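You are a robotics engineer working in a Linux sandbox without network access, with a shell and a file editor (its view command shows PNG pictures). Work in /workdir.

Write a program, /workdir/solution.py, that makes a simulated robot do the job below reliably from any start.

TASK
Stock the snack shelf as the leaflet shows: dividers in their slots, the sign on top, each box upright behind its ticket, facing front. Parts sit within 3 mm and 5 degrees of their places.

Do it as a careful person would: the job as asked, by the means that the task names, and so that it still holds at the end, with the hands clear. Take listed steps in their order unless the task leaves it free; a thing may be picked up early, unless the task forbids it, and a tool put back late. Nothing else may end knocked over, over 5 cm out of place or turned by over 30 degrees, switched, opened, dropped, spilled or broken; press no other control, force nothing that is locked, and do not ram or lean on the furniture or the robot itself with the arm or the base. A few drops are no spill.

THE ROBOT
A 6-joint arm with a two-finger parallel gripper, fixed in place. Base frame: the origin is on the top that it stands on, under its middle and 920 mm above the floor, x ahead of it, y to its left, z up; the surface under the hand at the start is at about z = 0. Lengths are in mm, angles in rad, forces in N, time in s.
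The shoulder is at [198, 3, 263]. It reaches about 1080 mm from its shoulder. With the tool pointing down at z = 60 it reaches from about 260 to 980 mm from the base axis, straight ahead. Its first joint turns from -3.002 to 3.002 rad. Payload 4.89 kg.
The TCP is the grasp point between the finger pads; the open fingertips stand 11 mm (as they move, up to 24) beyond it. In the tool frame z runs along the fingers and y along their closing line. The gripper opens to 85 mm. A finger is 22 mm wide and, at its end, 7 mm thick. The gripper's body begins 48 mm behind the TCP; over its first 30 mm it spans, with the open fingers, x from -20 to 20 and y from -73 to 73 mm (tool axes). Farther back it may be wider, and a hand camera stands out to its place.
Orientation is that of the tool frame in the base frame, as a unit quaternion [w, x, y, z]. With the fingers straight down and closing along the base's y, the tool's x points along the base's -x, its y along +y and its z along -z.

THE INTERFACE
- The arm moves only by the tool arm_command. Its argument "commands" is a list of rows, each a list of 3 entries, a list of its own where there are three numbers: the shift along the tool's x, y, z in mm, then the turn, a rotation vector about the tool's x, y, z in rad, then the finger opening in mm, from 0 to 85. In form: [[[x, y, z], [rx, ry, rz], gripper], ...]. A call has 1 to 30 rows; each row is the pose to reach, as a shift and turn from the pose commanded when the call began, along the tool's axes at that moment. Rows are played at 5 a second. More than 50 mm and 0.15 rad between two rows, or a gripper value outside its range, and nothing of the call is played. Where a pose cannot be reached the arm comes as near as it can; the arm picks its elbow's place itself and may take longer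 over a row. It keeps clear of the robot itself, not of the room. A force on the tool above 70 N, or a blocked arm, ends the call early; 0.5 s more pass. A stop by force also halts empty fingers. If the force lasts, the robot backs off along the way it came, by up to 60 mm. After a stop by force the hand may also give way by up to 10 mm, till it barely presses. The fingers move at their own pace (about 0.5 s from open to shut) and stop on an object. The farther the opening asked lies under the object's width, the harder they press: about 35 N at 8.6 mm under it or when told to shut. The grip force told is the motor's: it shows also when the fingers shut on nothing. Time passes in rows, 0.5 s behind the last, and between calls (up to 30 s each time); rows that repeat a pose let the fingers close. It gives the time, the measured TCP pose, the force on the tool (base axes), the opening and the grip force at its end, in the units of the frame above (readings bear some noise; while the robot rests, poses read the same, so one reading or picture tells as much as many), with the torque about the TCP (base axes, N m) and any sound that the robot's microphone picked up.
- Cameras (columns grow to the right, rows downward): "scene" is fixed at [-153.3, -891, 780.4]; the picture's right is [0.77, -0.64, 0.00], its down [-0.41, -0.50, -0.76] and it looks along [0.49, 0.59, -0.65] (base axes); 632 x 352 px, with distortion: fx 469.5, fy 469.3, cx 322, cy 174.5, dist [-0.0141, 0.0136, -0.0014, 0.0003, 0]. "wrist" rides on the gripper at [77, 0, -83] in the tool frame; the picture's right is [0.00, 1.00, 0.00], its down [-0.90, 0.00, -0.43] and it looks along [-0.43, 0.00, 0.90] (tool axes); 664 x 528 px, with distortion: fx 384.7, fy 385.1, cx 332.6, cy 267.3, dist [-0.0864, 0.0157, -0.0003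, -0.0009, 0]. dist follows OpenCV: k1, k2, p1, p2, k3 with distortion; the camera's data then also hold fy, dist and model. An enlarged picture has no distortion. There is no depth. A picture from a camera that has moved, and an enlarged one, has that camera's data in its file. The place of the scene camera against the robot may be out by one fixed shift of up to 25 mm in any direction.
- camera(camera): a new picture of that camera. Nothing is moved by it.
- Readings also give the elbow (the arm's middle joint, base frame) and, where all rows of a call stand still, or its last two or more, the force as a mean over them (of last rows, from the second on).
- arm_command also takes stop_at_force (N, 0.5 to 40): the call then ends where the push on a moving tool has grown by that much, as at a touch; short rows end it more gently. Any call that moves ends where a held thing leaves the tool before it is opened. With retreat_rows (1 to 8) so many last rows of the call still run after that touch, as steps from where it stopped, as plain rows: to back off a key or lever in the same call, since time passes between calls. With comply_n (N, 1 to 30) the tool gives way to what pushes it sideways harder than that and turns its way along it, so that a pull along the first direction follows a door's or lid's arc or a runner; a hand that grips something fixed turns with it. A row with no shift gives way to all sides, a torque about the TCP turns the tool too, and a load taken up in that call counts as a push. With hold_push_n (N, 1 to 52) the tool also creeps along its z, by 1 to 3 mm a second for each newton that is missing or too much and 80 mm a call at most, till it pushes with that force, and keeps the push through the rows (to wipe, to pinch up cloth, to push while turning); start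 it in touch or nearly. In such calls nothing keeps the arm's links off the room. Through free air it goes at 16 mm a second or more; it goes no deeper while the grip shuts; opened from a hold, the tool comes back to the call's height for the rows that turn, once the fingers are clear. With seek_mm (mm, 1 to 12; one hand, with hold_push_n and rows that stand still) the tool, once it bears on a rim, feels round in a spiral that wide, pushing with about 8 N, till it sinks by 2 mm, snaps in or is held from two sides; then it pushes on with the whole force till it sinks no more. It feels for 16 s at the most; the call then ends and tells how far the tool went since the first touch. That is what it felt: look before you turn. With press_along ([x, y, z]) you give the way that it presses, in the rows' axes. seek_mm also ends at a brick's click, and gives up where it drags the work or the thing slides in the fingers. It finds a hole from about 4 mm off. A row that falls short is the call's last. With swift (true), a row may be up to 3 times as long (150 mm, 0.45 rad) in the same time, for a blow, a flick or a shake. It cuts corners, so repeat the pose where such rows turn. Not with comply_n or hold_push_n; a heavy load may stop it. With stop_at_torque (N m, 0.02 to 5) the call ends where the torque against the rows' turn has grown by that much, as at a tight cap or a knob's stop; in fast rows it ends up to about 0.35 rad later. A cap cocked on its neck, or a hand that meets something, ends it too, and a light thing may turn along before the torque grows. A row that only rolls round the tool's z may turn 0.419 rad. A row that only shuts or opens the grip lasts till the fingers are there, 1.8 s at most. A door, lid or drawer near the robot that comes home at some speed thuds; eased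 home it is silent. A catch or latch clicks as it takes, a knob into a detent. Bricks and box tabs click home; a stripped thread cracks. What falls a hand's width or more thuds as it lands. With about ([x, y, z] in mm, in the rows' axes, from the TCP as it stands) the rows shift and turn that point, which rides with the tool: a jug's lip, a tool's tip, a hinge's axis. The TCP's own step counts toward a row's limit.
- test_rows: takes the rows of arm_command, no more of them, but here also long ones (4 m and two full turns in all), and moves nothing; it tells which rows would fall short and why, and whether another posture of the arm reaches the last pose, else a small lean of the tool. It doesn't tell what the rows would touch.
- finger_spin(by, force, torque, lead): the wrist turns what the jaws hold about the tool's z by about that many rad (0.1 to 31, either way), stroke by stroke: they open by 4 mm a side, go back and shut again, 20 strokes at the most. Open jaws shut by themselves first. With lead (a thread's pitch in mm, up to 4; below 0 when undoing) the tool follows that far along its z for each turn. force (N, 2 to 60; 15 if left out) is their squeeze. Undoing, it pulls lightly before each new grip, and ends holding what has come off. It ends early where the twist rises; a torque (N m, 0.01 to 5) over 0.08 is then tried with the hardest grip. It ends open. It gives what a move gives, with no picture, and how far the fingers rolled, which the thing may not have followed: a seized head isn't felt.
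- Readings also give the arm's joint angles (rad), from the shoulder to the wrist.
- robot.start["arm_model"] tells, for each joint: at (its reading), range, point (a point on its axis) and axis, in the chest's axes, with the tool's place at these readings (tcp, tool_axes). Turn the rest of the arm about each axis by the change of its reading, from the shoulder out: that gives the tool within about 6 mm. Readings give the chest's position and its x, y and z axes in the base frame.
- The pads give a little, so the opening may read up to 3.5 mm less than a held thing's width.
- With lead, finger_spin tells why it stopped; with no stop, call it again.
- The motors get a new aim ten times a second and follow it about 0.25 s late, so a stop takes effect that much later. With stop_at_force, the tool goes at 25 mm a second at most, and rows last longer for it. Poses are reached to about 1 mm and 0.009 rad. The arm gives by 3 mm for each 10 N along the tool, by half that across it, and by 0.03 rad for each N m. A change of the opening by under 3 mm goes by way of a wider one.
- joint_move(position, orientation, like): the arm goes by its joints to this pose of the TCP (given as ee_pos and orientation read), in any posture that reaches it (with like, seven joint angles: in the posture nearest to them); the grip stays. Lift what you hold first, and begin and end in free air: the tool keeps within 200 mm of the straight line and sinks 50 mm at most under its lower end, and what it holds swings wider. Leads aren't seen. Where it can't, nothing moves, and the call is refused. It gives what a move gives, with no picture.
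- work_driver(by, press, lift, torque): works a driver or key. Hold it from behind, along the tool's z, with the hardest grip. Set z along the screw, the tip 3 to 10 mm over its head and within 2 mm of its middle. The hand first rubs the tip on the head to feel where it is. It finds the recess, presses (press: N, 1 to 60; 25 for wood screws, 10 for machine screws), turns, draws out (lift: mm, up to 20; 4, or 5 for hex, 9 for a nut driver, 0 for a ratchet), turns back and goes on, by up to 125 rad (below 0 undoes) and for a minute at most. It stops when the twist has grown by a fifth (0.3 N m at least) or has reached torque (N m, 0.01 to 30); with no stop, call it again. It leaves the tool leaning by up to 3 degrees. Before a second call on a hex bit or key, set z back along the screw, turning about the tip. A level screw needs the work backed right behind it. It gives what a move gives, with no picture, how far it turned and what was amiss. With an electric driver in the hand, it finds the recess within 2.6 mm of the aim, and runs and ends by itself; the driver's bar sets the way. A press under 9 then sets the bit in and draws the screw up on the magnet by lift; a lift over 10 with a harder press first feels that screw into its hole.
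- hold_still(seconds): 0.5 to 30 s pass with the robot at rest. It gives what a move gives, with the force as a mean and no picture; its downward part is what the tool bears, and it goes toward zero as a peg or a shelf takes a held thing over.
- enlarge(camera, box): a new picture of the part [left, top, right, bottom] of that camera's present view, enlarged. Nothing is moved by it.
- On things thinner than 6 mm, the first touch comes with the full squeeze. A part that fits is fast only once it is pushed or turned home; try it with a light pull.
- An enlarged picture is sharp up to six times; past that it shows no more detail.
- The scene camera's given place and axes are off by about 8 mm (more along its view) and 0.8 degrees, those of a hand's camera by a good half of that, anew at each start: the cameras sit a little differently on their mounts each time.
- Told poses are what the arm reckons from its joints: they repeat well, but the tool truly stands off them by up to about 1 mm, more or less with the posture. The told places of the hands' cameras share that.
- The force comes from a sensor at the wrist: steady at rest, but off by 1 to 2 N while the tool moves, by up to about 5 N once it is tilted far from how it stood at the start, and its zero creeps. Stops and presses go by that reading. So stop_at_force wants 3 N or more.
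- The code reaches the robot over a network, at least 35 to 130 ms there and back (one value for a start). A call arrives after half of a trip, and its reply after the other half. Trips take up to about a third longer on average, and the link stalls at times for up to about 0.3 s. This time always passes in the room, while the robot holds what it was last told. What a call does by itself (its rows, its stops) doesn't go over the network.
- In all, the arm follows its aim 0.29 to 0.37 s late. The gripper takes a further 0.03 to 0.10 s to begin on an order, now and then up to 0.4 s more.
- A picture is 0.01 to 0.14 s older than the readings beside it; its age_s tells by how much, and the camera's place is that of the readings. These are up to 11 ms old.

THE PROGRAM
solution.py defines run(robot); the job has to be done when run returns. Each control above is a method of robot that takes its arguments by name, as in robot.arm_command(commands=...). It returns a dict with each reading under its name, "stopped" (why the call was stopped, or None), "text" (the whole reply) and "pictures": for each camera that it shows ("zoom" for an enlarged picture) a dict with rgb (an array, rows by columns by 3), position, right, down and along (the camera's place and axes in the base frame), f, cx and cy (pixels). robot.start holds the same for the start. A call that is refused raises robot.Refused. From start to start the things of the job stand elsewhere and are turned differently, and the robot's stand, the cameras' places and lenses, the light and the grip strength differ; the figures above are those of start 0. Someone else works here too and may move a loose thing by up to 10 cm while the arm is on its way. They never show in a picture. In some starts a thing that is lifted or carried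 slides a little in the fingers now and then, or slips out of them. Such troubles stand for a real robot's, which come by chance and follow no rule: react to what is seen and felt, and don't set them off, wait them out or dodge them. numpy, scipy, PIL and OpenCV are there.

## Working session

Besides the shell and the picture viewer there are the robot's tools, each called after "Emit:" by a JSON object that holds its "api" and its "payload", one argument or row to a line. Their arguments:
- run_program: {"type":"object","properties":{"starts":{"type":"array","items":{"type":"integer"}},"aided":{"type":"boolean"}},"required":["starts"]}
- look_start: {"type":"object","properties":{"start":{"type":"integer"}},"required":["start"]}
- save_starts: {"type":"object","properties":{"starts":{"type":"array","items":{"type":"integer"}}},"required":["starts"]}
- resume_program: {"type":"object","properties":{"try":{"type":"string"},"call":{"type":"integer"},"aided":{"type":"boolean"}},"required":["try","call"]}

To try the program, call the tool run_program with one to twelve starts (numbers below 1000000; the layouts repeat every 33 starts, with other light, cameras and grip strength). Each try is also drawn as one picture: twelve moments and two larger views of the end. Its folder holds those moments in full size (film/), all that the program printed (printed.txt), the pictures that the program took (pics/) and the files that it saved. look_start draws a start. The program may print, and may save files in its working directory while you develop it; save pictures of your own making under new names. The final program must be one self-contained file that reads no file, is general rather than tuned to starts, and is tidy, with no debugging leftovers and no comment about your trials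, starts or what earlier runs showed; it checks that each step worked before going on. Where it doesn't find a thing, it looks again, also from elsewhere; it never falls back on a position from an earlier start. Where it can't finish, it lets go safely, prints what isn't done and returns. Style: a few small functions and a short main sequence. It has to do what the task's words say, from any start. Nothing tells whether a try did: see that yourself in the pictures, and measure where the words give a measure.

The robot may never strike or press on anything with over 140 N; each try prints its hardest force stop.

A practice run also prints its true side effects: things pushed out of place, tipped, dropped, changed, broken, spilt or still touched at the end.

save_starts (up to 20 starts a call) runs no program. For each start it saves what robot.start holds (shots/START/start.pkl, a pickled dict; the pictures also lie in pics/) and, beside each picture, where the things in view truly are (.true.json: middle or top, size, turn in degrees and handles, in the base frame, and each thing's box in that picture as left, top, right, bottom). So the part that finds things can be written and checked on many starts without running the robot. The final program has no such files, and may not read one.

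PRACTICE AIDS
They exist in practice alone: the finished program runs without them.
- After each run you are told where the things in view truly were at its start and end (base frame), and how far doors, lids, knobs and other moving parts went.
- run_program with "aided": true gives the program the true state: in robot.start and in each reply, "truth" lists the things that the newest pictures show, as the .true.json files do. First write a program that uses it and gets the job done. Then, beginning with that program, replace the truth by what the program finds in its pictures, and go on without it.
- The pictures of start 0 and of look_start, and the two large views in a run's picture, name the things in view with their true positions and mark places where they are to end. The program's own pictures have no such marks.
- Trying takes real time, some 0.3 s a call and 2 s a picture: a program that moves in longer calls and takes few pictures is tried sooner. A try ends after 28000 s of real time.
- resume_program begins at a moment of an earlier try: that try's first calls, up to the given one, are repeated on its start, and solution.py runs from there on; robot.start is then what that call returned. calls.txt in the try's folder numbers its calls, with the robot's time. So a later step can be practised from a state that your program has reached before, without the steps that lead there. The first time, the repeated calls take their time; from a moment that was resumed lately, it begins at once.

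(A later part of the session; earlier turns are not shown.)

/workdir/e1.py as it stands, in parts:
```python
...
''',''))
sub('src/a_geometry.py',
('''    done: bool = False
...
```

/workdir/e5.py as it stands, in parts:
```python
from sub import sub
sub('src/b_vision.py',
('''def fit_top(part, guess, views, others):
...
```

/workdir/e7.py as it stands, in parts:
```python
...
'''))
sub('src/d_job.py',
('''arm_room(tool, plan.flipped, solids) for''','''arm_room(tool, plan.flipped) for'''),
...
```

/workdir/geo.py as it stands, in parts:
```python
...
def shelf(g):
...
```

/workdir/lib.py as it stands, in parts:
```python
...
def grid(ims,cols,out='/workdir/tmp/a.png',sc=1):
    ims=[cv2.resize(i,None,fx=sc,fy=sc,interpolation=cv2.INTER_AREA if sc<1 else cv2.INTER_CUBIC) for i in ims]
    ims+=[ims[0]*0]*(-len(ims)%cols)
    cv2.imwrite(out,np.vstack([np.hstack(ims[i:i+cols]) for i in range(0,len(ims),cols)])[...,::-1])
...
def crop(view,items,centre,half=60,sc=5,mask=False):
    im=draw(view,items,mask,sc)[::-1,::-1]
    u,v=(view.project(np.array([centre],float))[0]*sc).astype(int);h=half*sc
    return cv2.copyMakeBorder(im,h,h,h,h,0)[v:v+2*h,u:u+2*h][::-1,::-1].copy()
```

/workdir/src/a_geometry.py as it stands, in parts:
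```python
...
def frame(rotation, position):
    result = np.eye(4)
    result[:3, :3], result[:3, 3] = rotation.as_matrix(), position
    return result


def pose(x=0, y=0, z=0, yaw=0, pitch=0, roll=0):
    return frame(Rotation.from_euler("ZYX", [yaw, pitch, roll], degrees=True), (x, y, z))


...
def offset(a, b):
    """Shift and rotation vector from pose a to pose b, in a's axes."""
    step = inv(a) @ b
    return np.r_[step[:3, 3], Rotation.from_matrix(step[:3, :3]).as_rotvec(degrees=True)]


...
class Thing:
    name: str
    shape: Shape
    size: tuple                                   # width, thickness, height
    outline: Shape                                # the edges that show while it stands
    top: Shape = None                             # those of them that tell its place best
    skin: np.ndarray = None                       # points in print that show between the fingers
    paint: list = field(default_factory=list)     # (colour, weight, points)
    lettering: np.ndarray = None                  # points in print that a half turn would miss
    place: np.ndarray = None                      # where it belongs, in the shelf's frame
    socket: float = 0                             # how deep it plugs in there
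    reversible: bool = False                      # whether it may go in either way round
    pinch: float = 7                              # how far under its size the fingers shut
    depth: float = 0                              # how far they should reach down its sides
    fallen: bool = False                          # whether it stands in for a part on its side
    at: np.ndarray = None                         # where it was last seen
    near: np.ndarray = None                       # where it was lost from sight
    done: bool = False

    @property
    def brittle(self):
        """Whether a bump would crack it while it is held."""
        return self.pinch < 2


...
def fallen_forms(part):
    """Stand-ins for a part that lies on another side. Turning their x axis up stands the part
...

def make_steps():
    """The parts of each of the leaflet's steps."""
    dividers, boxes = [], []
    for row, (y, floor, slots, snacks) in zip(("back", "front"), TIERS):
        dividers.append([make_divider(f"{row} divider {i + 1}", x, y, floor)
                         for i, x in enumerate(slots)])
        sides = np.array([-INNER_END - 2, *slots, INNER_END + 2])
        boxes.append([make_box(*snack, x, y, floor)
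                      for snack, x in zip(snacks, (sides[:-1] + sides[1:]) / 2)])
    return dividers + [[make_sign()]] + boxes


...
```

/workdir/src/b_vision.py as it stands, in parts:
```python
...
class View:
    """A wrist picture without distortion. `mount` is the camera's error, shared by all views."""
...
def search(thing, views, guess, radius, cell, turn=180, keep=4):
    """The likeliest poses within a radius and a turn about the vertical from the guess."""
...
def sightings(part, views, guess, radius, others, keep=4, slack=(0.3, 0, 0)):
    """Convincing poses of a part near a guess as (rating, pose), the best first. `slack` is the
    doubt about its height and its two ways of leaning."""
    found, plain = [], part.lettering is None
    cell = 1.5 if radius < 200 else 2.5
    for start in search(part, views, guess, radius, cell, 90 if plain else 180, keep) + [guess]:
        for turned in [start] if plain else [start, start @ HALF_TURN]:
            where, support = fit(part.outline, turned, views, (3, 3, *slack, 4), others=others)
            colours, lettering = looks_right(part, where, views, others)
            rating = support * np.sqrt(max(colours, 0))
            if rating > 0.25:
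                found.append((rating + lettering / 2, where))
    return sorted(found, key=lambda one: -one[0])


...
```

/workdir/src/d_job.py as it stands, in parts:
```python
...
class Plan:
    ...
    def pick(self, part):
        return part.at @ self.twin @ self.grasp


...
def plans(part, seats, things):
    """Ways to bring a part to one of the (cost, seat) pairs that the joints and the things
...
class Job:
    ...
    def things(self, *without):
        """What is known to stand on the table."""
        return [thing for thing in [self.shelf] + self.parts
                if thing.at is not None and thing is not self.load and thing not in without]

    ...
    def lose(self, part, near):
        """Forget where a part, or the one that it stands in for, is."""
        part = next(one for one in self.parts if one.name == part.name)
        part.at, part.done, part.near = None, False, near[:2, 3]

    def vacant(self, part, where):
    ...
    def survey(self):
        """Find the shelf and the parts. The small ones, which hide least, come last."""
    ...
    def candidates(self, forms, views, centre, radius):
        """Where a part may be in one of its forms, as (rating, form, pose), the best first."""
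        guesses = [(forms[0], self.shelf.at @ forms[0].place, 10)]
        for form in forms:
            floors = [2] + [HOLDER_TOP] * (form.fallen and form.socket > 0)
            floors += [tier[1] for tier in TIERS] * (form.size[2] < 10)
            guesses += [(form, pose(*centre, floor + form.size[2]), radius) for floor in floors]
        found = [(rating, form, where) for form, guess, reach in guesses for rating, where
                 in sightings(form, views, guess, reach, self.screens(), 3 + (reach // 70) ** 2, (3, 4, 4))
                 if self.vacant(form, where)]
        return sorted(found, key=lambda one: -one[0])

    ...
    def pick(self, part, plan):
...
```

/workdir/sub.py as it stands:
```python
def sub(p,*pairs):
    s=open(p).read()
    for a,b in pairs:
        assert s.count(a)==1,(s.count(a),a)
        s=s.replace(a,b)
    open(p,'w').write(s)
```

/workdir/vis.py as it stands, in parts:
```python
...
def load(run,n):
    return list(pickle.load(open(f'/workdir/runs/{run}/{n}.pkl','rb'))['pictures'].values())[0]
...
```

Emit:
{"api": "run_program", "payload": {
  "starts": [231,232,233,234,235,236,237,238,239,240,241,242]
}}

```text
start 231: the program ran to its end; ended at 812 s after 524 calls; force stops 0; side effects: none; picture: runs/074_start231/film.png
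truly, at the start (base frame, mm): stepped snack shelf middle [328.0, -171.0, 56.0], turned 86.0 degrees; gummy box middle [300.0, 230.0, 34.0], turned -20.0 degrees; shelf divider middle [296.0, 189.0, 30.0], turned -96.0 degrees; mint box middle [362.0, 131.0, 39.0], turned -95.0 degrees; shelf divider middle [293.0, 159.0, 30.0], turned -96.0 degrees; toffee box middle [434.0, 124.0, 37.0], turned -94.0 degrees; shelf divider middle [288.0, -512.0, 30.0], turned -91.0 degrees; fig roll box middle [361.0, -463.0, 41.0], turned -94.0 degrees; shelf divider middle [289.0, -482.0, 30.0], turned -91.0 degrees; almond box middle [359.0, -577.0, 38.0], turned -90.0 degrees; pretzel box middle [445.0, 238.0, 54.0], turned -97.0 degrees; shelf divider middle [290.0, 130.0, 30.0], turned -96.0 degrees; wafer box middle [373.0, 245.0, 52.0], turned -99.0 degrees; shelf divider middle [287.0, 100.0, 30.0], turned -96.0 degrees; cocoa box middle [431.0, -578.0, 56.0], turned -89.0 degrees; shelf divider middle [290.0, -452.0, 30.0], turned -91.0 degrees
truly, at the end (base frame, mm): stepped snack shelf middle [328.0, -171.0, 56.0], turned 86.0 degrees; gummy box middle [372.0, -344.0, 52.0], turned 86.0 degrees; shelf divider middle [391.0, -55.0, 34.0], turned -94.0 degrees; mint box middle [376.0, -270.0, 57.0], turned 86.0 degrees; shelf divider middle [384.0, -152.0, 34.0], turned -94.0 degrees; toffee box middle [382.0, -189.0, 55.0], turned 86.0 degrees; shelf divider middle [315.0, -56.0, 90.0], turned -94.0 degrees; fig roll box middle [389.0, -103.0, 59.0], turned 86.0 degrees; shelf divider middle [311.0, -119.0, 90.0], turned -94.0 degrees; almond box middle [395.0, -15.0, 56.0], turned 86.0 degrees; pretzel box middle [297.0, -321.0, 128.0], turned 86.0 degrees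; shelf divider middle [379.0, -226.0, 34.0], turned -94.0 degrees; wafer box middle [304.0, -236.0, 126.0], turned 86.0 degrees; shelf divider middle [372.0, -313.0, 34.0], turned -94.0 degrees; cocoa box middle [308.0, -158.0, 130.0], turned 86.0 degrees; shelf divider middle [300.0, -273.0, 90.0], turned -94.0 degrees
The shelf is stocked.

start 232: the program ran to its end; ended at 772 s after 514 calls; force stops 0; side effects: none; picture: runs/074_start232/film.png
truly, at the start (base frame, mm): stepped snack shelf middle [277.0, 185.0, 56.0], turned -49.0 degrees; gummy box middle [-52.0, 458.0, 34.0], turned -40.0 degrees; shelf divider middle [3.0, 409.0, 30.0], turned -42.0 degrees; mint box middle [89.0, 428.0, 39.0], turned -41.0 degrees; shelf divider middle [25.0, 389.0, 30.0], turned -42.0 degrees; toffee box middle [129.0, 480.0, 37.0], turned -123.0 degrees; shelf divider middle [502.0, -96.0, 30.0], turned -43.0 degrees; fig roll box middle [514.0, -8.0, 41.0], turned -46.0 degrees; shelf divider middle [480.0, -75.0, 30.0], turned -43.0 degrees; almond box middle [598.0, -85.0, 38.0], turned -42.0 degrees; pretzel box middle [69.0, 557.0, 54.0], turned 150.0 degrees; shelf divider middle [47.0, 368.0, 30.0], turned -42.0 degrees; wafer box middle [-2.0, 493.0, 52.0], turned -71.0 degrees; shelf divider middle [70.0, 348.0, 30.0], turned -42.0 degrees; cocoa box middle [646.0, -32.0, 56.0], turned -41.0 degrees; shelf divider middle [458.0, -55.0, 30.0], turned -43.0 degrees
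truly, at the end (base frame, mm): stepped snack shelf middle [277.0, 185.0, 56.0], turned -49.0 degrees; gummy box middle [124.0, 277.0, 52.0], turned -50.0 degrees; shelf divider middle [250.0, 132.0, 34.0], turned -49.0 degrees; mint box middle [175.0, 219.0, 57.0], turned -49.0 degrees; shelf divider middle [202.0, 188.0, 34.0], turned -49.0 degrees; toffee box middle [225.0, 161.0, 55.0], turned -50.0 degrees; shelf divider middle [224.0, 277.0, 90.0], turned 131.0 degrees; fig roll box middle [281.0, 95.0, 59.0], turned -50.0 degrees; shelf divider middle [274.0, 221.0, 90.0], turned -49.0 degrees; almond box middle [339.0, 28.0, 56.0], turned -49.0 degrees; pretzel box middle [193.0, 315.0, 128.0], turned -49.0 degrees; shelf divider middle [145.0, 254.0, 34.0], turned -49.0 degrees; wafer box middle [249.0, 249.0, 126.0], turned -49.0 degrees; shelf divider middle [313.0, 58.0, 34.0], turned -50.0 degrees; cocoa box middle [300.0, 190.0, 130.0], turned -50.0 degrees; shelf divider middle [326.0, 160.0, 90.0], turned -50.0 degrees
The shelf is stocked.

start 233: the program ran to its end; ended at 812 s after 543 calls; force stops 0; side effects: none; picture: runs/074_start233/film.png
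truly, at the start (base frame, mm): stepped snack shelf middle [358.0, 43.0, 56.0], turned -91.0 degrees; gummy box middle [292.0, 507.0, 34.0], turned 78.0 degrees; shelf divider middle [293.0, 414.0, 30.0], turned -89.0 degrees; mint box middle [368.0, 347.0, 39.0], turned -134.0 degrees; shelf divider middle [293.0, 384.0, 30.0], turned -89.0 degrees; toffee box middle [437.0, 365.0, 37.0], turned -87.0 degrees; shelf divider middle [288.0, -332.0, 30.0], turned -87.0 degrees; fig roll box middle [357.0, -277.0, 41.0], turned -90.0 degrees; shelf divider middle [286.0, -302.0, 30.0], turned -87.0 degrees; almond box middle [381.0, -392.0, 38.0], turned -74.0 degrees; pretzel box middle [436.0, 479.0, 54.0], turned -90.0 degrees; shelf divider middle [294.0, 354.0, 30.0], turned -89.0 degrees; wafer box middle [372.0, 491.0, 52.0], turned -38.0 degrees; shelf divider middle [294.0, 324.0, 30.0], turned -89.0 degrees; cocoa box middle [435.0, -387.0, 56.0], turned -85.0 degrees; shelf divider middle [285.0, -272.0, 30.0], turned -87.0 degrees
truly, at the end (base frame, mm): stepped snack shelf middle [358.0, 43.0, 56.0], turned -91.0 degrees; gummy box middle [304.0, 215.0, 52.0], turned -91.0 degrees; shelf divider middle [302.0, -76.0, 34.0], turned 89.0 degrees; mint box middle [305.0, 139.0, 57.0], turned -91.0 degrees; shelf divider middle [303.0, 21.0, 34.0], turned -91.0 degrees; toffee box middle [303.0, 60.0, 55.0], turned -91.0 degrees; shelf divider middle [380.0, 147.0, 90.0], turned -91.0 degrees; fig roll box middle [303.0, -29.0, 59.0], turned -91.0 degrees; shelf divider middle [378.0, -8.0, 90.0], turned -91.0 degrees; almond box middle [300.0, -116.0, 56.0], turned -91.0 degrees; pretzel box middle [381.0, 196.0, 128.0], turned -91.0 degrees; shelf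 divider middle [305.0, 182.0, 34.0], turned -91.0 degrees; wafer box middle [379.0, 110.0, 126.0], turned -91.0 degrees; shelf divider middle [305.0, 95.0, 34.0], turned 89.0 degrees; cocoa box middle [378.0, 33.0, 130.0], turned -90.0 degrees; shelf divider middle [379.0, 73.0, 90.0], turned -91.0 degrees
cheese bites: stopped in row 8: the held thing left the tool; the commanded pose is now the measured one
The shelf is stocked.

start 234: the program ran to its end; ended at 990 s after 821 calls; force stops 0; side effects: none; picture: runs/074_start234/film.png
truly, at the start (base frame, mm): stepped snack shelf middle [344.0, -57.0, 56.0], turned -90.0 degrees; gummy box middle [261.0, 359.0, 34.0], turned -125.0 degrees; shelf divider middle [247.0, 292.0, 30.0], turned -92.0 degrees; mint box middle [308.0, 250.0, 39.0], turned -88.0 degrees; shelf divider middle [246.0, 262.0, 30.0], turned -92.0 degrees; shelf divider middle [277.0, -425.0, 30.0], turned -94.0 degrees; fig roll box middle [352.0, -379.0, 41.0], turned -97.0 degrees; shelf divider middle [279.0, -395.0, 30.0], turned -94.0 degrees; almond box middle [345.0, -492.0, 38.0], turned -93.0 degrees; pretzel box middle [393.0, 350.0, 54.0], turned -93.0 degrees; shelf divider middle [245.0, 232.0, 30.0], turned -92.0 degrees; wafer box middle [321.0, 353.0, 52.0], turned -95.0 degrees; shelf divider middle [244.0, 202.0, 30.0], turned -92.0 degrees; cocoa box middle [417.0, -497.0, 56.0], turned -92.0 degrees; shelf divider middle [281.0, -365.0, 30.0], turned -94.0 degrees; oat box middle [272.0, -499.0, 50.0], turned -92.0 degrees
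truly, at the end (base frame, mm): stepped snack shelf middle [344.0, -57.0, 56.0], turned -90.0 degrees; gummy box middle [287.0, 112.0, 52.0], turned -89.0 degrees; shelf divider middle [364.0, -108.0, 90.0], turned -90.0 degrees; mint box middle [288.0, 38.0, 57.0], turned -89.0 degrees; shelf divider middle [288.0, 80.0, 34.0], turned -90.0 degrees; toffee box middle [288.0, -44.0, 55.0], turned -90.0 degrees; shelf divider middle [365.0, -171.0, 90.0], turned -89.0 degrees; fig roll box middle [289.0, -129.0, 59.0], turned -89.0 degrees; shelf divider middle [285.0, -396.0, 34.0], turned -94.0 degrees; almond box middle [289.0, -217.0, 56.0], turned -90.0 degrees; pretzel box middle [363.0, 93.0, 128.0], turned -89.0 degrees; shelf divider middle [291.0, -177.0, 34.0], turned 90.0 degrees; wafer box middle [364.0, 10.0, 126.0], turned -89.0 degrees; shelf divider middle [289.0, -81.0, 34.0], turned -90.0 degrees; cocoa box middle [365.0, -68.0, 130.0], turned -90.0 degrees; shelf divider middle [364.0, 47.0, 90.0], turned -89.0 degrees
back divider 2: stopped in row 8: the held thing left the tool; the commanded pose is now the measured one
back divider 2: it was not found
back divider 2: it was not found
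back divider 2: it was not found
Not done: back divider 2

start 235: the program ran to its end; ended at 757 s after 496 calls; force stops 0; side effects: none; picture: runs/074_start235/film.png
truly, at the start (base frame, mm): stepped snack shelf middle [342.0, 27.0, 56.0], turned -93.0 degrees; gummy box middle [234.0, 445.0, 34.0], turned -78.0 degrees; shelf divider middle [247.0, 372.0, 30.0], turned -80.0 degrees; mint box middle [326.0, 334.0, 39.0], turned -79.0 degrees; shelf divider middle [252.0, 342.0, 30.0], turned -80.0 degrees; toffee box middle [397.0, 346.0, 37.0], turned -78.0 degrees; shelf divider middle [290.0, -345.0, 30.0], turned -89.0 degrees; fig roll box middle [361.0, -293.0, 41.0], turned -92.0 degrees; shelf divider middle [290.0, -315.0, 30.0], turned -89.0 degrees; almond box middle [364.0, -407.0, 38.0], turned -88.0 degrees; pretzel box middle [378.0, 458.0, 54.0], turned -81.0 degrees; shelf divider middle [257.0, 313.0, 30.0], turned -80.0 degrees; wafer box middle [307.0, 446.0, 52.0], turned -83.0 degrees; shelf divider middle [262.0, 283.0, 30.0], turned -80.0 degrees; cocoa box middle [436.0, -405.0, 56.0], turned -87.0 degrees; shelf divider middle [289.0, -285.0, 30.0], turned -89.0 degrees
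truly, at the end (base frame, mm): stepped snack shelf middle [342.0, 27.0, 56.0], turned -93.0 degrees; gummy box middle [295.0, 199.0, 52.0], turned -93.0 degrees; shelf divider middle [286.0, 7.0, 34.0], turned -93.0 degrees; mint box middle [292.0, 125.0, 57.0], turned -93.0 degrees; shelf divider middle [295.0, 167.0, 34.0], turned -93.0 degrees; toffee box middle [289.0, 45.0, 55.0], turned -93.0 degrees; shelf divider middle [368.0, 129.0, 90.0], turned -93.0 degrees; fig roll box middle [284.0, -42.0, 59.0], turned -93.0 degrees; shelf divider middle [364.0, 55.0, 90.0], turned -93.0 degrees; almond box middle [278.0, -130.0, 56.0], turned -93.0 degrees; pretzel box middle [371.0, 177.0, 128.0], turned -93.0 degrees; shelf divider middle [281.0, -90.0, 34.0], turned -93.0 degrees; wafer box middle [365.0, 93.0, 126.0], turned -93.0 degrees; shelf divider middle [289.0, 81.0, 34.0], turned -93.0 degrees; cocoa box middle [362.0, 15.0, 130.0], turned -93.0 degrees; shelf divider middle [356.0, -88.0, 90.0], turned -93.0 degrees
The shelf is stocked.

start 236: the program ran to its end; ended at 776 s after 498 calls; force stops 0; side effects: none; picture: runs/074_start236/film.png
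truly, at the start (base frame, mm): stepped snack shelf middle [369.0, -13.0, 56.0], turned -89.0 degrees; gummy box middle [316.0, 429.0, 34.0], turned -91.0 degrees; shelf divider middle [311.0, 355.0, 30.0], turned -93.0 degrees; mint box middle [380.0, 300.0, 39.0], turned -92.0 degrees; shelf divider middle [310.0, 325.0, 30.0], turned -93.0 degrees; toffee box middle [452.0, 295.0, 37.0], turned -91.0 degrees; shelf divider middle [277.0, -348.0, 30.0], turned -92.0 degrees; fig roll box middle [351.0, -300.0, 41.0], turned -95.0 degrees; shelf divider middle [278.0, -318.0, 30.0], turned -92.0 degrees; almond box middle [339.0, -425.0, 38.0], turned -122.0 degrees; pretzel box middle [459.0, 409.0, 54.0], turned -94.0 degrees; shelf divider middle [308.0, 295.0, 30.0], turned -93.0 degrees; wafer box middle [406.0, 416.0, 52.0], turned 88.0 degrees; shelf divider middle [306.0, 265.0, 30.0], turned -93.0 degrees; cocoa box middle [419.0, -417.0, 56.0], turned -90.0 degrees; shelf divider middle [280.0, -289.0, 30.0], turned -92.0 degrees
truly, at the end (base frame, mm): stepped snack shelf middle [369.0, -13.0, 56.0], turned -89.0 degrees; gummy box middle [312.0, 156.0, 52.0], turned -89.0 degrees; shelf divider middle [314.0, -37.0, 34.0], turned -89.0 degrees; mint box middle [313.0, 82.0, 57.0], turned -90.0 degrees; shelf divider middle [313.0, 125.0, 34.0], turned -89.0 degrees; toffee box middle [315.0, 1.0, 55.0], turned -90.0 degrees; shelf divider middle [390.0, -127.0, 90.0], turned -90.0 degrees; fig roll box middle [314.0, -86.0, 59.0], turned -89.0 degrees; shelf divider middle [388.0, 91.0, 90.0], turned -89.0 degrees; almond box middle [316.0, -173.0, 56.0], turned -90.0 degrees; pretzel box middle [388.0, 138.0, 128.0], turned -90.0 degrees;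 shelf divider middle [314.0, 38.0, 34.0], turned -89.0 degrees; wafer box middle [389.0, 56.0, 126.0], turned -89.0 degrees; shelf divider middle [316.0, -134.0, 34.0], turned -89.0 degrees; cocoa box middle [390.0, -22.0, 130.0], turned -90.0 degrees; shelf divider middle [390.0, 17.0, 90.0], turned -89.0 degrees
The shelf is stocked.

start 237: the program ran to its end; ended at 729 s after 487 calls; force stops 0; side effects: none; picture: runs/074_start237/film.png
truly, at the start (base frame, mm): stepped snack shelf middle [360.0, 30.0, 56.0], turned -98.0 degrees; gummy box middle [257.0, 468.0, 34.0], turned -65.0 degrees; shelf divider middle [264.0, 402.0, 30.0], turned -95.0 degrees; mint box middle [332.0, 345.0, 39.0], turned -94.0 degrees; shelf divider middle [262.0, 372.0, 30.0], turned -95.0 degrees; toffee box middle [404.0, 339.0, 37.0], turned -93.0 degrees; shelf divider middle [285.0, -340.0, 30.0], turned -88.0 degrees; fig roll box middle [355.0, -287.0, 41.0], turned -91.0 degrees; shelf divider middle [284.0, -310.0, 30.0], turned -88.0 degrees; almond box middle [360.0, -400.0, 38.0], turned -87.0 degrees; pretzel box middle [413.0, 452.0, 54.0], turned -96.0 degrees; shelf divider middle [259.0, 342.0, 30.0], turned -95.0 degrees; wafer box middle [341.0, 458.0, 52.0], turned -98.0 degrees; shelf divider middle [257.0, 312.0, 30.0], turned -95.0 degrees; cocoa box middle [432.0, -398.0, 56.0], turned -86.0 degrees; shelf divider middle [283.0, -280.0, 30.0], turned -88.0 degrees
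truly, at the end (base frame, mm): stepped snack shelf middle [360.0, 30.0, 56.0], turned -98.0 degrees; gummy box middle [329.0, 204.0, 52.0], turned -98.0 degrees; shelf divider middle [375.0, -23.0, 90.0], turned -98.0 degrees; mint box middle [318.0, 132.0, 57.0], turned -98.0 degrees; shelf divider middle [395.0, 131.0, 90.0], turned -98.0 degrees; toffee box middle [307.0, 52.0, 55.0], turned -98.0 degrees; shelf divider middle [366.0, -85.0, 90.0], turned -98.0 degrees; fig roll box middle [296.0, -33.0, 59.0], turned -98.0 degrees; shelf divider middle [314.0, 88.0, 34.0], turned -98.0 degrees; almond box middle [284.0, -120.0, 56.0], turned -98.0 degrees; pretzel box middle [402.0, 179.0, 128.0], turned -98.0 degrees; shelf divider middle [384.0, 57.0, 90.0], turned -98.0 degrees; wafer box middle [391.0, 93.0, 126.0], turned -98.0 degrees; shelf divider middle [325.0, 174.0, 34.0], turned -98.0 degrees; cocoa box middle [379.0, 17.0, 130.0], turned -98.0 degrees; shelf divider middle [290.0, -81.0, 34.0], turned -98.0 degrees
The shelf is stocked.

start 238: the program ran to its end; ended at 737 s after 485 calls; force stops 0; side effects: none; picture: runs/074_start238/film.png
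truly, at the start (base frame, mm): stepped snack shelf middle [380.0, 34.0, 56.0], turned -91.0 degrees; gummy box middle [311.0, 484.0, 34.0], turned -94.0 degrees; shelf divider middle [304.0, 411.0, 30.0], turned -96.0 degrees; mint box middle [371.0, 353.0, 39.0], turned -95.0 degrees; shelf divider middle [301.0, 381.0, 30.0], turned -96.0 degrees; toffee box middle [443.0, 346.0, 37.0], turned -94.0 degrees; shelf divider middle [287.0, -347.0, 30.0], turned -86.0 degrees; fig roll box middle [355.0, -291.0, 41.0], turned -89.0 degrees; shelf divider middle [285.0, -317.0, 30.0], turned -86.0 degrees; almond box middle [363.0, -404.0, 38.0], turned -85.0 degrees; pretzel box middle [454.0, 460.0, 54.0], turned -97.0 degrees; shelf divider middle [298.0, 351.0, 30.0], turned -96.0 degrees; wafer box middle [382.0, 467.0, 52.0], turned -99.0 degrees; shelf divider middle [295.0, 321.0, 30.0], turned -96.0 degrees; cocoa box middle [435.0, -399.0, 56.0], turned -84.0 degrees; shelf divider middle [283.0, -287.0, 30.0], turned -86.0 degrees
truly, at the end (base frame, mm): stepped snack shelf middle [380.0, 34.0, 56.0], turned -91.0 degrees; gummy box middle [328.0, 205.0, 52.0], turned -91.0 degrees; shelf divider middle [322.0, -85.0, 34.0], turned 89.0 degrees; mint box middle [326.0, 131.0, 57.0], turned -91.0 degrees; shelf divider middle [327.0, 87.0, 34.0], turned -91.0 degrees; toffee box middle [325.0, 52.0, 55.0], turned -91.0 degrees; shelf divider middle [402.0, 138.0, 90.0], turned -91.0 degrees; fig roll box middle [324.0, -36.0, 59.0], turned -91.0 degrees; shelf divider middle [400.0, 64.0, 90.0], turned -91.0 degrees; almond box middle [321.0, -124.0, 56.0], turned -91.0 degrees; pretzel box middle [403.0, 187.0, 128.0], turned -91.0 degrees; shelf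 divider middle [328.0, 173.0, 34.0], turned -91.0 degrees; wafer box middle [402.0, 100.0, 126.0], turned -91.0 degrees; shelf divider middle [324.0, 12.0, 34.0], turned -91.0 degrees; cocoa box middle [401.0, 23.0, 130.0], turned -91.0 degrees; shelf divider middle [399.0, -80.0, 90.0], turned -91.0 degrees
The shelf is stocked.

start 239: the program ran to its end; ended at 691 s after 474 calls; force stops 0; side effects: none; picture: runs/074_start239/film.png
truly, at the start (base frame, mm): stepped snack shelf middle [372.0, 35.0, 56.0], turned -96.0 degrees; gummy box middle [286.0, 460.0, 34.0], turned -84.0 degrees; shelf divider middle [291.0, 386.0, 30.0], turned -86.0 degrees; mint box middle [367.0, 341.0, 39.0], turned -85.0 degrees; shelf divider middle [293.0, 356.0, 30.0], turned -86.0 degrees; toffee box middle [439.0, 346.0, 37.0], turned -84.0 degrees; shelf divider middle [288.0, -334.0, 30.0], turned -92.0 degrees; fig roll box middle [362.0, -286.0, 41.0], turned -95.0 degrees; shelf divider middle [290.0, -304.0, 30.0], turned -92.0 degrees; almond box middle [358.0, -400.0, 38.0], turned -91.0 degrees; pretzel box middle [430.0, 459.0, 54.0], turned -87.0 degrees; shelf divider middle [296.0, 326.0, 30.0], turned -86.0 degrees; wafer box middle [359.0, 454.0, 52.0], turned -89.0 degrees; shelf divider middle [298.0, 296.0, 30.0], turned -86.0 degrees; cocoa box middle [430.0, -402.0, 56.0], turned -90.0 degrees; shelf divider middle [291.0, -274.0, 30.0], turned -92.0 degrees
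truly, at the end (base frame, mm): stepped snack shelf middle [372.0, 35.0, 56.0], turned -96.0 degrees; gummy box middle [335.0, 208.0, 52.0], turned -96.0 degrees; shelf divider middle [323.0, 92.0, 34.0], turned -96.0 degrees; mint box middle [329.0, 136.0, 57.0], turned -96.0 degrees; shelf divider middle [387.0, -18.0, 90.0], turned -96.0 degrees; toffee box middle [319.0, 54.0, 55.0], turned -96.0 degrees; shelf divider middle [404.0, 136.0, 90.0], turned -96.0 degrees; fig roll box middle [311.0, -31.0, 59.0], turned -97.0 degrees; shelf divider middle [396.0, 62.0, 90.0], turned -96.0 degrees; almond box middle [302.0, -118.0, 56.0], turned -97.0 degrees; pretzel box middle [408.0, 184.0, 128.0], turned -96.0 degrees; shelf divider middle [381.0, -80.0, 90.0], turned -96.0 degrees; wafer box middle [401.0, 99.0, 126.0], turned -96.0 degrees; shelf divider middle [315.0, 18.0, 34.0], turned -96.0 degrees; cocoa box middle [391.0, 22.0, 130.0], turned -96.0 degrees; shelf divider middle [306.0, -78.0, 34.0], turned -96.0 degrees
The shelf is stocked.

start 240: the program ran to its end; ended at 761 s after 495 calls; force stops 0; side effects: none; picture: runs/074_start240/film.png
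truly, at the start (base frame, mm): stepped snack shelf middle [391.0, 33.0, 56.0], turned -89.0 degrees; gummy box middle [233.0, 487.0, 34.0], turned 158.0 degrees; shelf divider middle [233.0, 396.0, 30.0], turned -87.0 degrees; mint box middle [307.0, 348.0, 39.0], turned -86.0 degrees; shelf divider middle [234.0, 366.0, 30.0], turned -87.0 degrees; toffee box middle [379.0, 351.0, 37.0], turned -85.0 degrees; shelf divider middle [286.0, -339.0, 30.0], turned -90.0 degrees; fig roll box middle [351.0, -277.0, 41.0], turned 103.0 degrees; shelf divider middle [286.0, -309.0, 30.0], turned -90.0 degrees; almond box middle [363.0, -417.0, 38.0], turned 126.0 degrees; pretzel box middle [374.0, 465.0, 54.0], turned -88.0 degrees; shelf divider middle [236.0, 336.0, 30.0], turned -87.0 degrees; wafer box middle [302.0, 462.0, 52.0], turned -90.0 degrees; shelf divider middle [237.0, 306.0, 30.0], turned -87.0 degrees; cocoa box middle [430.0, -402.0, 56.0], turned -88.0 degrees; shelf divider middle [286.0, -279.0, 30.0], turned -90.0 degrees
truly, at the end (base frame, mm): stepped snack shelf middle [391.0, 33.0, 56.0], turned -89.0 degrees; gummy box middle [332.0, 202.0, 52.0], turned -89.0 degrees; shelf divider middle [338.0, 8.0, 34.0], turned -88.0 degrees; mint box middle [335.0, 128.0, 57.0], turned -89.0 degrees; toffee box middle [336.0, 48.0, 55.0], turned -88.0 degrees; fig roll box middle [339.0, -38.0, 59.0], turned -88.0 degrees; shelf divider middle [413.0, -18.0, 90.0], turned -89.0 degrees; almond box middle [340.0, -126.0, 56.0], turned -88.0 degrees; pretzel box middle [407.0, 185.0, 128.0], turned -89.0 degrees; shelf divider middle [333.0, 169.0, 34.0], turned -89.0 degrees; wafer box middle [410.0, 101.0, 126.0], turned -88.0 degrees; shelf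 divider middle [415.0, -81.0, 90.0], turned -89.0 degrees; cocoa box middle [412.0, 24.0, 130.0], turned -89.0 degrees; shelf divider middle [339.0, -88.0, 34.0], turned -88.0 degrees; oat box middle [415.0, -48.0, 124.0], turned -89.0 degrees; shelf divider middle [335.0, 83.0, 34.0], turned -88.0 degrees
The shelf is stocked.

start 241: the program ran to its end; ended at 759 s after 498 calls; force stops 0; side effects: none; picture: runs/074_start241/film.png
truly, at the start (base frame, mm): stepped snack shelf middle [379.0, 22.0, 56.0], turned -92.0 degrees; gummy box middle [264.0, 479.0, 34.0], turned -87.0 degrees; shelf divider middle [265.0, 405.0, 30.0], turned -89.0 degrees; mint box middle [337.0, 355.0, 39.0], turned -88.0 degrees; shelf divider middle [265.0, 375.0, 30.0], turned -89.0 degrees; toffee box middle [409.0, 355.0, 37.0], turned -87.0 degrees; shelf divider middle [287.0, -326.0, 30.0], turned -91.0 degrees; fig roll box middle [359.0, -276.0, 41.0], turned -94.0 degrees; shelf divider middle [287.0, -296.0, 30.0], turned -91.0 degrees; almond box middle [358.0, -390.0, 38.0], turned -90.0 degrees; pretzel box middle [408.0, 469.0, 54.0], turned -90.0 degrees; shelf divider middle [265.0, 345.0, 30.0], turned -89.0 degrees; wafer box middle [336.0, 469.0, 52.0], turned -92.0 degrees; shelf divider middle [266.0, 315.0, 30.0], turned -89.0 degrees; cocoa box middle [430.0, -391.0, 56.0], turned -89.0 degrees; shelf divider middle [287.0, -266.0, 30.0], turned -91.0 degrees
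truly, at the end (base frame, mm): stepped snack shelf middle [379.0, 22.0, 56.0], turned -92.0 degrees; gummy box middle [327.0, 193.0, 52.0], turned -91.0 degrees; shelf divider middle [323.0, 0.0, 34.0], turned -92.0 degrees; mint box middle [326.0, 118.0, 57.0], turned -92.0 degrees; shelf divider middle [320.0, -97.0, 34.0], turned -91.0 degrees; toffee box middle [324.0, 37.0, 55.0], turned -92.0 degrees; shelf divider middle [400.0, 50.0, 90.0], turned -91.0 degrees; fig roll box middle [321.0, -49.0, 59.0], turned -91.0 degrees; shelf divider middle [398.0, -30.0, 90.0], turned -92.0 degrees; almond box middle [319.0, -137.0, 56.0], turned -91.0 degrees; pretzel box middle [402.0, 173.0, 128.0], turned -91.0 degrees; shelf divider middle [328.0, 161.0, 34.0], turned -92.0 degrees; wafer box middle [401.0, 87.0, 126.0], turned -91.0 degrees; shelf divider middle [326.0, 74.0, 34.0], turned -91.0 degrees; cocoa box middle [399.0, 11.0, 130.0], turned -92.0 degrees; shelf divider middle [402.0, 125.0, 90.0], turned -92.0 degrees
The shelf is stocked.

start 242: the program ran to its end; ended at 761 s after 496 calls; force stops 0; side effects: none; picture: runs/074_start242/film.png
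truly, at the start (base frame, mm): stepped snack shelf middle [340.0, 25.0, 56.0], turned -83.0 degrees; gummy box middle [290.0, 471.0, 34.0], turned -96.0 degrees; shelf divider middle [280.0, 397.0, 30.0], turned -98.0 degrees; mint box middle [345.0, 337.0, 39.0], turned -97.0 degrees; shelf divider middle [276.0, 368.0, 30.0], turned -98.0 degrees; toffee box middle [422.0, 342.0, 37.0], turned 126.0 degrees; shelf divider middle [284.0, -343.0, 30.0], turned -87.0 degrees; fig roll box middle [354.0, -289.0, 41.0], turned -90.0 degrees; shelf divider middle [283.0, -313.0, 30.0], turned -87.0 degrees; almond box middle [359.0, -403.0, 38.0], turned -86.0 degrees; pretzel box middle [432.0, 440.0, 54.0], turned -99.0 degrees; shelf divider middle [272.0, 338.0, 30.0], turned -98.0 degrees; wafer box middle [360.0, 450.0, 52.0], turned -101.0 degrees; shelf divider middle [268.0, 308.0, 30.0], turned -98.0 degrees; cocoa box middle [431.0, -399.0, 56.0], turned -85.0 degrees; shelf divider middle [281.0, -283.0, 30.0], turned -87.0 degrees
truly, at the end (base frame, mm): stepped snack shelf middle [340.0, 25.0, 56.0], turned -83.0 degrees; gummy box middle [263.0, 186.0, 52.0], turned -82.0 degrees; shelf divider middle [279.0, 69.0, 34.0], turned -83.0 degrees; mint box middle [273.0, 112.0, 57.0], turned -83.0 degrees; shelf divider middle [301.0, -101.0, 34.0], turned 97.0 degrees; toffee box middle [283.0, 34.0, 55.0], turned -83.0 degrees; shelf divider middle [347.0, 131.0, 90.0], turned -83.0 degrees; fig roll box middle [294.0, -52.0, 59.0], turned -83.0 degrees; shelf divider middle [366.0, -23.0, 90.0], turned -83.0 degrees; almond box middle [305.0, -140.0, 56.0], turned -82.0 degrees; pretzel box middle [340.0, 180.0, 128.0], turned -83.0 degrees;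 shelf divider middle [268.0, 155.0, 34.0], turned -83.0 degrees; wafer box middle [352.0, 94.0, 126.0], turned -83.0 degrees; shelf divider middle [288.0, -5.0, 34.0], turned -83.0 degrees; cocoa box middle [362.0, 17.0, 130.0], turned -83.0 degrees; shelf divider middle [375.0, -85.0, 90.0], turned -83.0 degrees
The shelf is stocked.
```

```bash
cd /workdir; ls runs/074_start234 runs/074_start234/film; ls runs/074_start234/pics | head -80 | tr '\n' ' '; grep -n -i "enlarge\|left" runs/074_start234/calls.txt | head -8 | cut -c1-200
```

```text
runs/074_start234:
calls.txt
film
film.png
pics
printed.txt
solution.py

runs/074_start234/film:
00_0s.png
01_37s.png
02_99s.png
03_124s.png
04_174s.png
05_245s.png
06_336s.png
07_462s.png
08_641s.png
09_754s.png
10_887s.png
11_990s.png
000_scene.json 000_scene.png 000_wrist.json 000_wrist.png 003_wrist.json 003_wrist.png 007_wrist.json 007_wrist.png 010_wrist.json 010_wrist.png 013_wrist.json 013_wrist.png 017_wrist.json 017_wrist.png 020_wrist.json 020_wrist.png 023_wrist.json 023_wrist.png 027_wrist.json 027_wrist.png 030_wrist.json 030_wrist.png 033_wrist.json 033_wrist.png 040_wrist.json 040_wrist.png 044_wrist.json 044_wrist.png 047_wrist.json 047_wrist.png 051_wrist.json 051_wrist.png 057_wrist.json 057_wrist.png 060_wrist.json 060_wrist.png 070_wrist.json 070_wrist.png 078_wrist.json 078_wrist.png 084_wrist.json 084_wrist.png 087_wrist.json 087_wrist.png 101_wrist.json 101_wrist.png 104_wrist.json 104_wrist.png 108_wrist.json 108_wrist.png 111_wrist.json 111_wrist.png 114_wrist.json 114_wrist.png 115_zoom.json 115_zoom.png 119_wrist.json 119_wrist.png 120_zoom.json 120_zoom.png 123_wrist.json 123_wrist.png 124_zoom.json 124_zoom.png 127_wrist.json 127_wrist.png 128_zoom.json 128_zoom.png 132_wrist.json 132_wrist.png 133_zoom.json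 133_zoom.png 136_wrist.json 136_wrist.png 137_zoom.json 137_zoom.png 140_wrist.json 140_wrist.png 141_zoom.json 141_zoom.png 98:98 138.5 s enlarge
102:102 140.5 s enlarge
106:106 143.2 s enlarge
110:110 145.2 s enlarge
114:114 149.7 s enlarge
118:118 151.7 s enlarge
122:122 154.2 s enlarge
126:126 156.2 s enlarge
```

View /workdir/runs/074_start233/film.png

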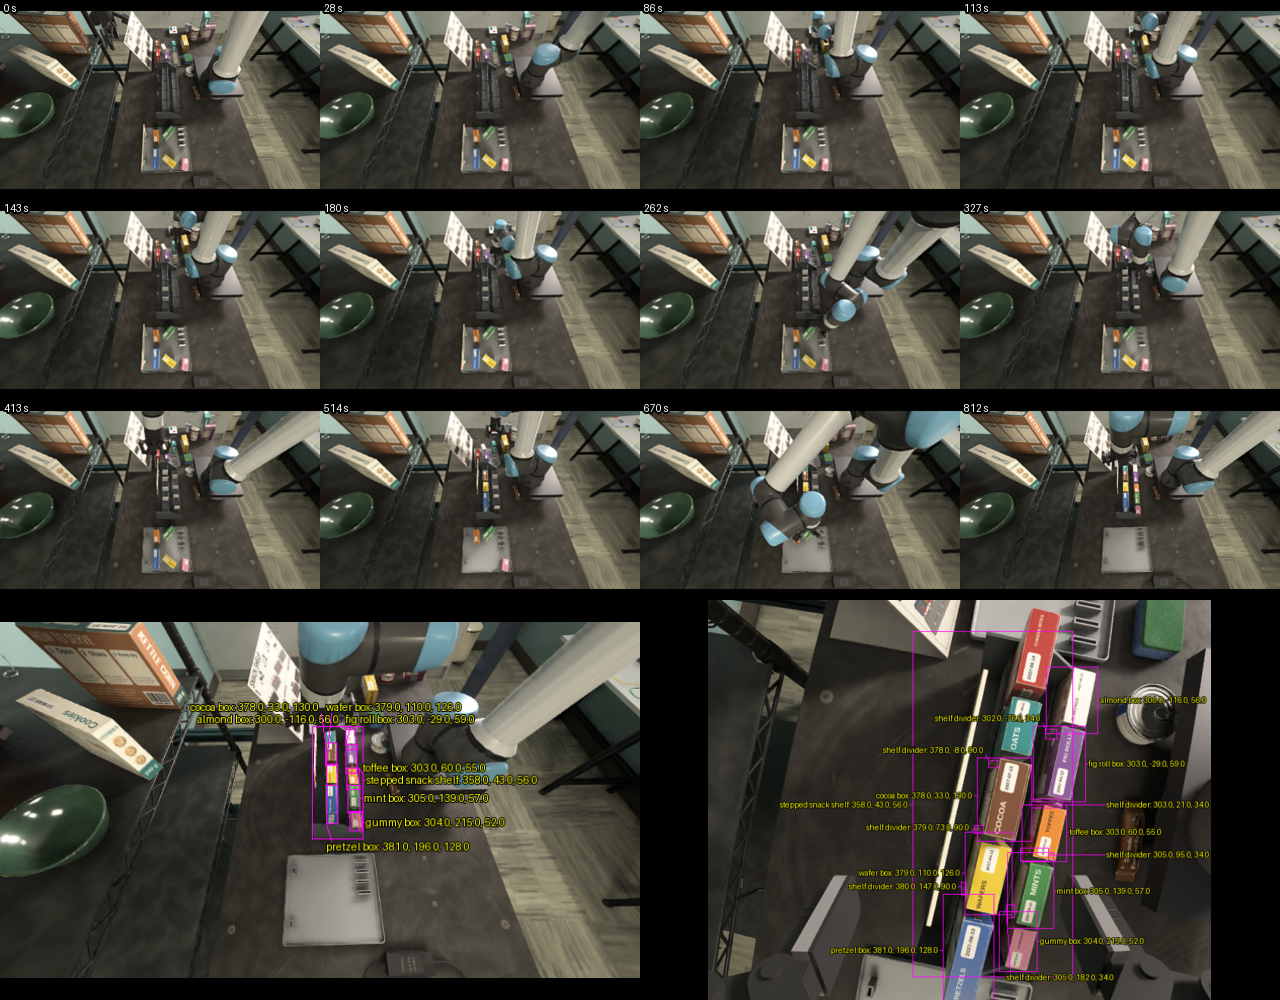

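```bash
cd /workdir; python3 - <<'E'
import cv2,numpy as np
ims=[cv2.resize(cv2.imread(f'runs/074_start234/pics/{n}.png'),(520,410)) for n in ('115_zoom','120_zoom','124_zoom','128_zoom','101_wrist','104_wrist')]
cv2.imwrite('tmp/a.png',np.vstack([np.hstack(ims[:3]),np.hstack(ims[3:])]))
E
cat runs/074_start234/pics/115_zoom.json | cut -c1-700; echo; cat runs/074_start234/pics/114_wrist.json | cut -c1-700; sed -n 60,100p runs/074_start234/calls.txt | tr '\n' ';'
```

```text
{"position": [208.2, -373.2, 448.1], "right": [-0.5595, 0.8289, -0.0026], "down": [0.8288, 0.5595, 0.0074], "along": [0.0077, 0.0019, -1.0], "f": 1020.1, "cx": 962.2, "cy": -137.1, "age_s": 0.046}

{"position": [208.1, -373.2, 448.1], "right": [-0.5594, 0.8289, -0.0026], "down": [0.8289, 0.5594, 0.0078], "along": [0.008, 0.0021, -1.0], "f": 384.7, "cx": 332.6, "cy": 267.3, "fy": 385.1, "dist": [-0.0864, 0.0157, -0.0003, -0.0009, 0], "model": "radial", "age_s": 0.05}
60 95.3 s arm_command;61 99.3 s arm_command;62 100.6 s arm_command;63 102.5 s arm_command;64 102.6 s test_rows;65 103.6 s arm_command;66 103.7 s camera;67 104.3 s test_rows;68 104.4 s test_rows;69 104.5 s test_rows;70 107.8 s arm_command;71 107.9 s camera;72 108.1 s test_rows;73 109.3 s arm_command;74 109.4 s camera;75 110.8 s arm_command;76 115.5 s arm_command;77 117.0 s arm_command;78 118.7 s arm_command;79 118.9 s test_rows;80 120.9 s arm_command;81 122.4 s arm_command;82 124.5 s arm_command;83 124.6 s test_rows;84 127.3 s arm_command;85 127.4 s camera;86 127.5 s test_rows;87 129.2 s arm_command;88 129.3 s camera;89 129.4 s test_rows;90 131.5 s arm_command;91 131.6 s camera;92 131.7 s test_rows;93 133.4 s arm_command;94 133.5 s camera;95 136.2 s test_rows;96 138.3 s arm_command;97 138.3 s camera;98 138.5 s enlarge;99 138.6 s test_rows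;100 140.3 s arm_command;
```

View /workdir/tmp/a.png

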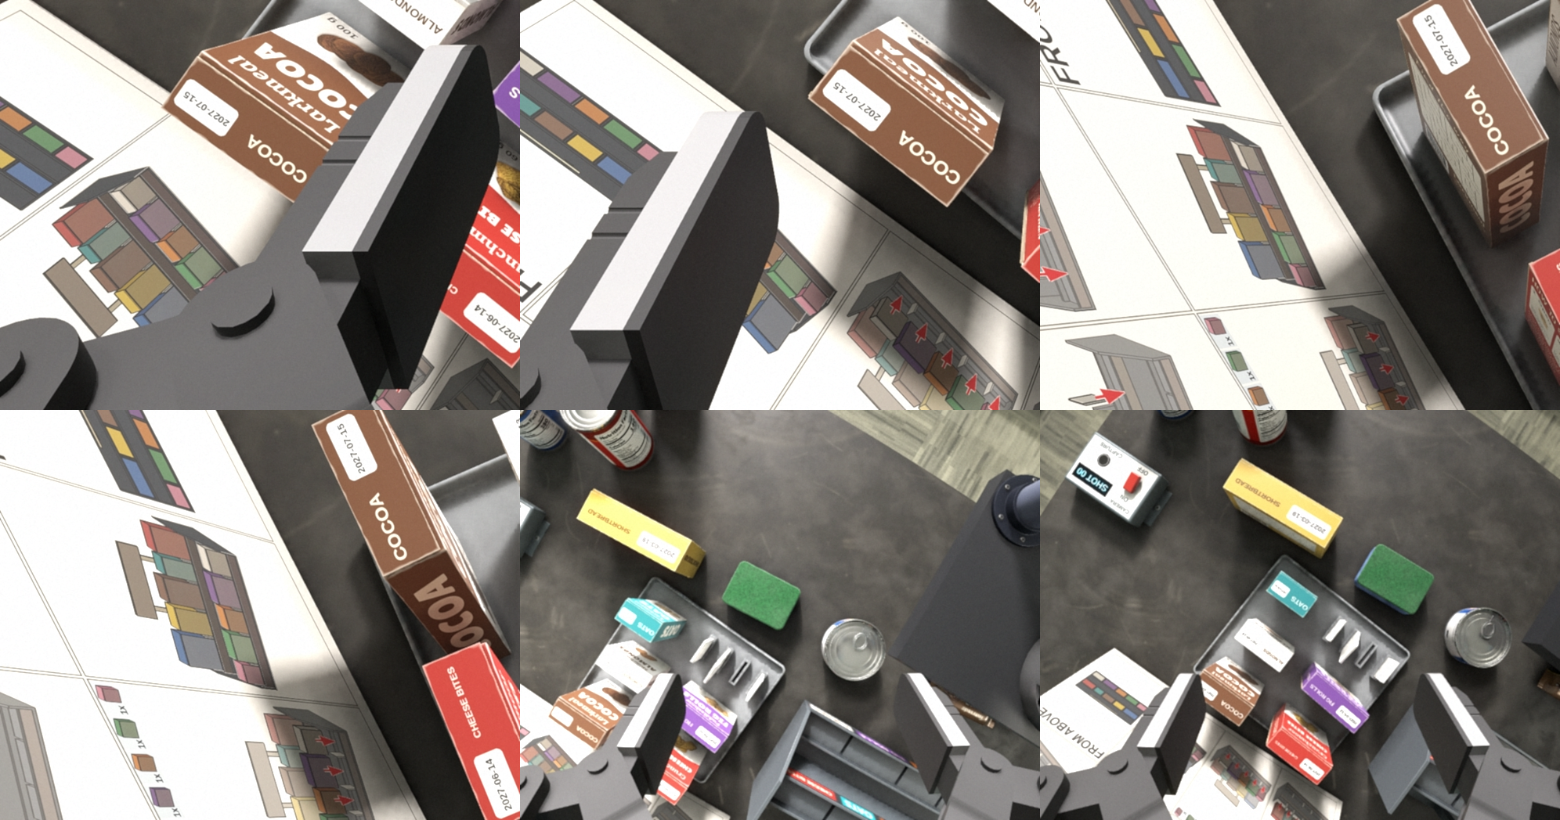

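```bash
cd /workdir; cp -r src tmp/src_v10; python3 - <<'E'
from sub import sub
sub('src/a_geometry.py',
('''    near: np.ndarray = None                       # where it was lost from sight
''','''    stood: np.ndarray = None                      # the same, kept when it is lost from sight
    near: np.ndarray = None                       # where it was lost from sight
'''),
('''def make_steps():
''','''def perches(part):
    """Stand-ins for a divider that has stuck askew where it stood, each with a rough pose."""
    width, _, height = part.size
    form = replace(part, outline=part.shape, top=part.shape, paint=part.paint[:1], fallen=True)
    for angle, x, z in product((-60, -45, -30, -15, 15, 30, 45, 60), (-7, 0, 7), (0, 7)):
        middle = (height * np.cos(np.radians(angle)) + width * np.sin(np.radians(abs(angle)))) / 2
        yield form, part.stood @ pose(x, 0, z + middle - height, pitch=angle) @ pose(z=height / 2)


def make_steps():
'''))
sub('src/b_vision.py',
('''    for start in search(part, views, guess, radius, cell, 90 if plain else 180, keep) + [guess]:
''','''    starts = search(part, views, guess, radius, cell, 90 if plain else 180, keep) if radius else []
    for start in starts + [guess]:
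'''))
sub('src/d_job.py',
('''        part.at, part.done, part.near = None, False, near[:2, 3]
''','''        part.stood = part.stood if part.at is None else part.at
        part.at, part.done, part.near = None, False, near[:2, 3]
'''),
('''        guesses = [(forms[0], self.shelf.at @ forms[0].place, 10)]
''','''        guesses = [(forms[0], self.shelf.at @ forms[0].place, 10)]
        if forms[0].reversible and forms[1:]:
            guesses += [(form, guess, 0) for form, guess in perches(forms[0])]
'''))
E
cat > off.py <<'E'
from lib import *
import json,os
CAM=frame(Rotation.from_matrix(np.array([[0,1,0],[-.904,0,-.428],[-.428,0,.904]]).T),(77,0,-83))
def lv(run,name,mount,opening=85):
    j=json.load(open(f'runs/{run}/pics/{name}.json'));j['rgb']=cv2.imread(f'runs/{run}/pics/{name}.png')[...,::-1].copy()
    cam=frame(Rotation.from_matrix(np.array([j['right'],j['down'],j['along']]).T),j['position'])
    return View(j,cam@inv(CAM),opening,mount)
def names(run): return sorted([os.path.basename(f)[:-4] for f in glob.glob(f'runs/{run}/pics/*.png') if 'scene' not in f],key=lambda n:int(n.split('_')[0]))[1:]
def ojob(run):
    class R: pass
    r=R();r.start=dict(orientation=[0,0,1,0],ee_pos=[0,0,0],width=85,grasp_force=0);r.start['joint angles']=[1]*7
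    job=Job(r);N=iter(names(run))
    job.look_from=lambda tools,at=None:[lv(run,next(N),job.arm.mount) for _ in tools]
    job.survey();return job
E
cat > t74.py <<'E'
from off import *
run='074_start234';job=ojob(run)
p=min(job.parts[:8],key=lambda p:norm(p.at[:2,3]-(279,-395)));print(p.name,p.at[:3,3]);job.parts[0].at=job.shelf.at@job.parts[0].place
job.lose(p,pose(300,-330))
views=[lv(run,n,job.arm.mount) for n in ('101_wrist','104_wrist','108_wrist','111_wrist')]
t=time.time();F=job.candidates([p]+fallen_forms(p),views,(300,-330),220);print(time.time()-t)
for q,f,w in F[:10]: print('%.2f'%q,f.size,f.fallen,(w@pose(z=-f.size[2]/2))[:3,3],offset(p.stood,w)[3:])
q,f,w=F[0];grid([crop(v,[(f.shape,w)],w[:3,3],50,4) for v in views],4)
f.at=w
for final,seats in job.seats(f):
    for pl in islice(plans(f,seats,job.things(f)),4): print(final,pl.cost,pl.flipped,pl.span,pl.pick(f)[:3,2:].T.ravel(),pl.grasp[:3,2])
E
python3 t74.py
```

```text
back divider 2 [ 279.57 -396.09   55.86]
3.273709297180176
0.64 (34, 4, 52) True [ 284.37 -397.15   34.  ] [-0.04 23.02  1.33]
0.63 (34, 4, 52) True [ 284.51 -397.14   34.48] [-0.11 23.14  1.45]
0.63 (34, 4, 52) True [ 284.39 -397.17   34.14] [-0.1  23.21  1.47]
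0.63 (34, 4, 52) True [ 284.52 -397.17   34.63] [-0.15 24.12  1.53]
0.62 (34, 4, 52) True [ 284.25 -397.2    34.05] [-0.14 24.21  1.48]
0.62 (34, 4, 52) True [ 284.4  -397.2    34.18] [-0.09 24.47  1.54]
0.60 (34, 4, 52) True [ 284.8  -397.16   34.35] [-0.01 22.65  1.09]
0.59 (34, 4, 52) True [ 284.32 -397.19   34.7 ] [-0.22 24.05  1.66]
0.49 (52, 34, 4) True [ 505.27 -530.23    7.43] [  1.18  -2.26 -85.02]
0.48 (34, 4, 52) True [ 283.95 -397.31   34.13] [-0.06 31.12  1.86]
True 5.816809860976936 False 4 [  -0.39    0.03   -0.92  291.53 -397.68   50.9 ] [ 0.  0. -1.]
True 6.0795938519471715 False 4 [  -0.39    0.03   -0.92  293.09 -397.8    54.59] [ 0.  0. -1.]
True 6.602208024374384 False 4 [  -0.39    0.03   -0.92  291.53 -397.68   50.9 ] [-0.  0. -1.]
True 6.86499201534462 False 4 [  -0.39    0.03   -0.92  293.09 -397.8    54.59] [-0.  0. -1.]
False 1.0790892813192188 False 4 [  -0.22    0.02   -0.97  290.68 -397.63   52.94] [ 0.17  0.   -0.98]
False 1.0790892813192188 False 4 [  -0.22    0.02   -0.97  290.68 -397.63   52.94] [-0.17  0.   -0.98]
False 1.2488722744898633 False 4 [  -0.22    0.02   -0.97  290.68 -397.63   52.94] [ 0.17  0.   -0.98]
False 1.2488722744898633 False 4 [  -0.22    0.02   -0.97  290.68 -397.63   52.94] [-0.17  0.   -0.98]
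```

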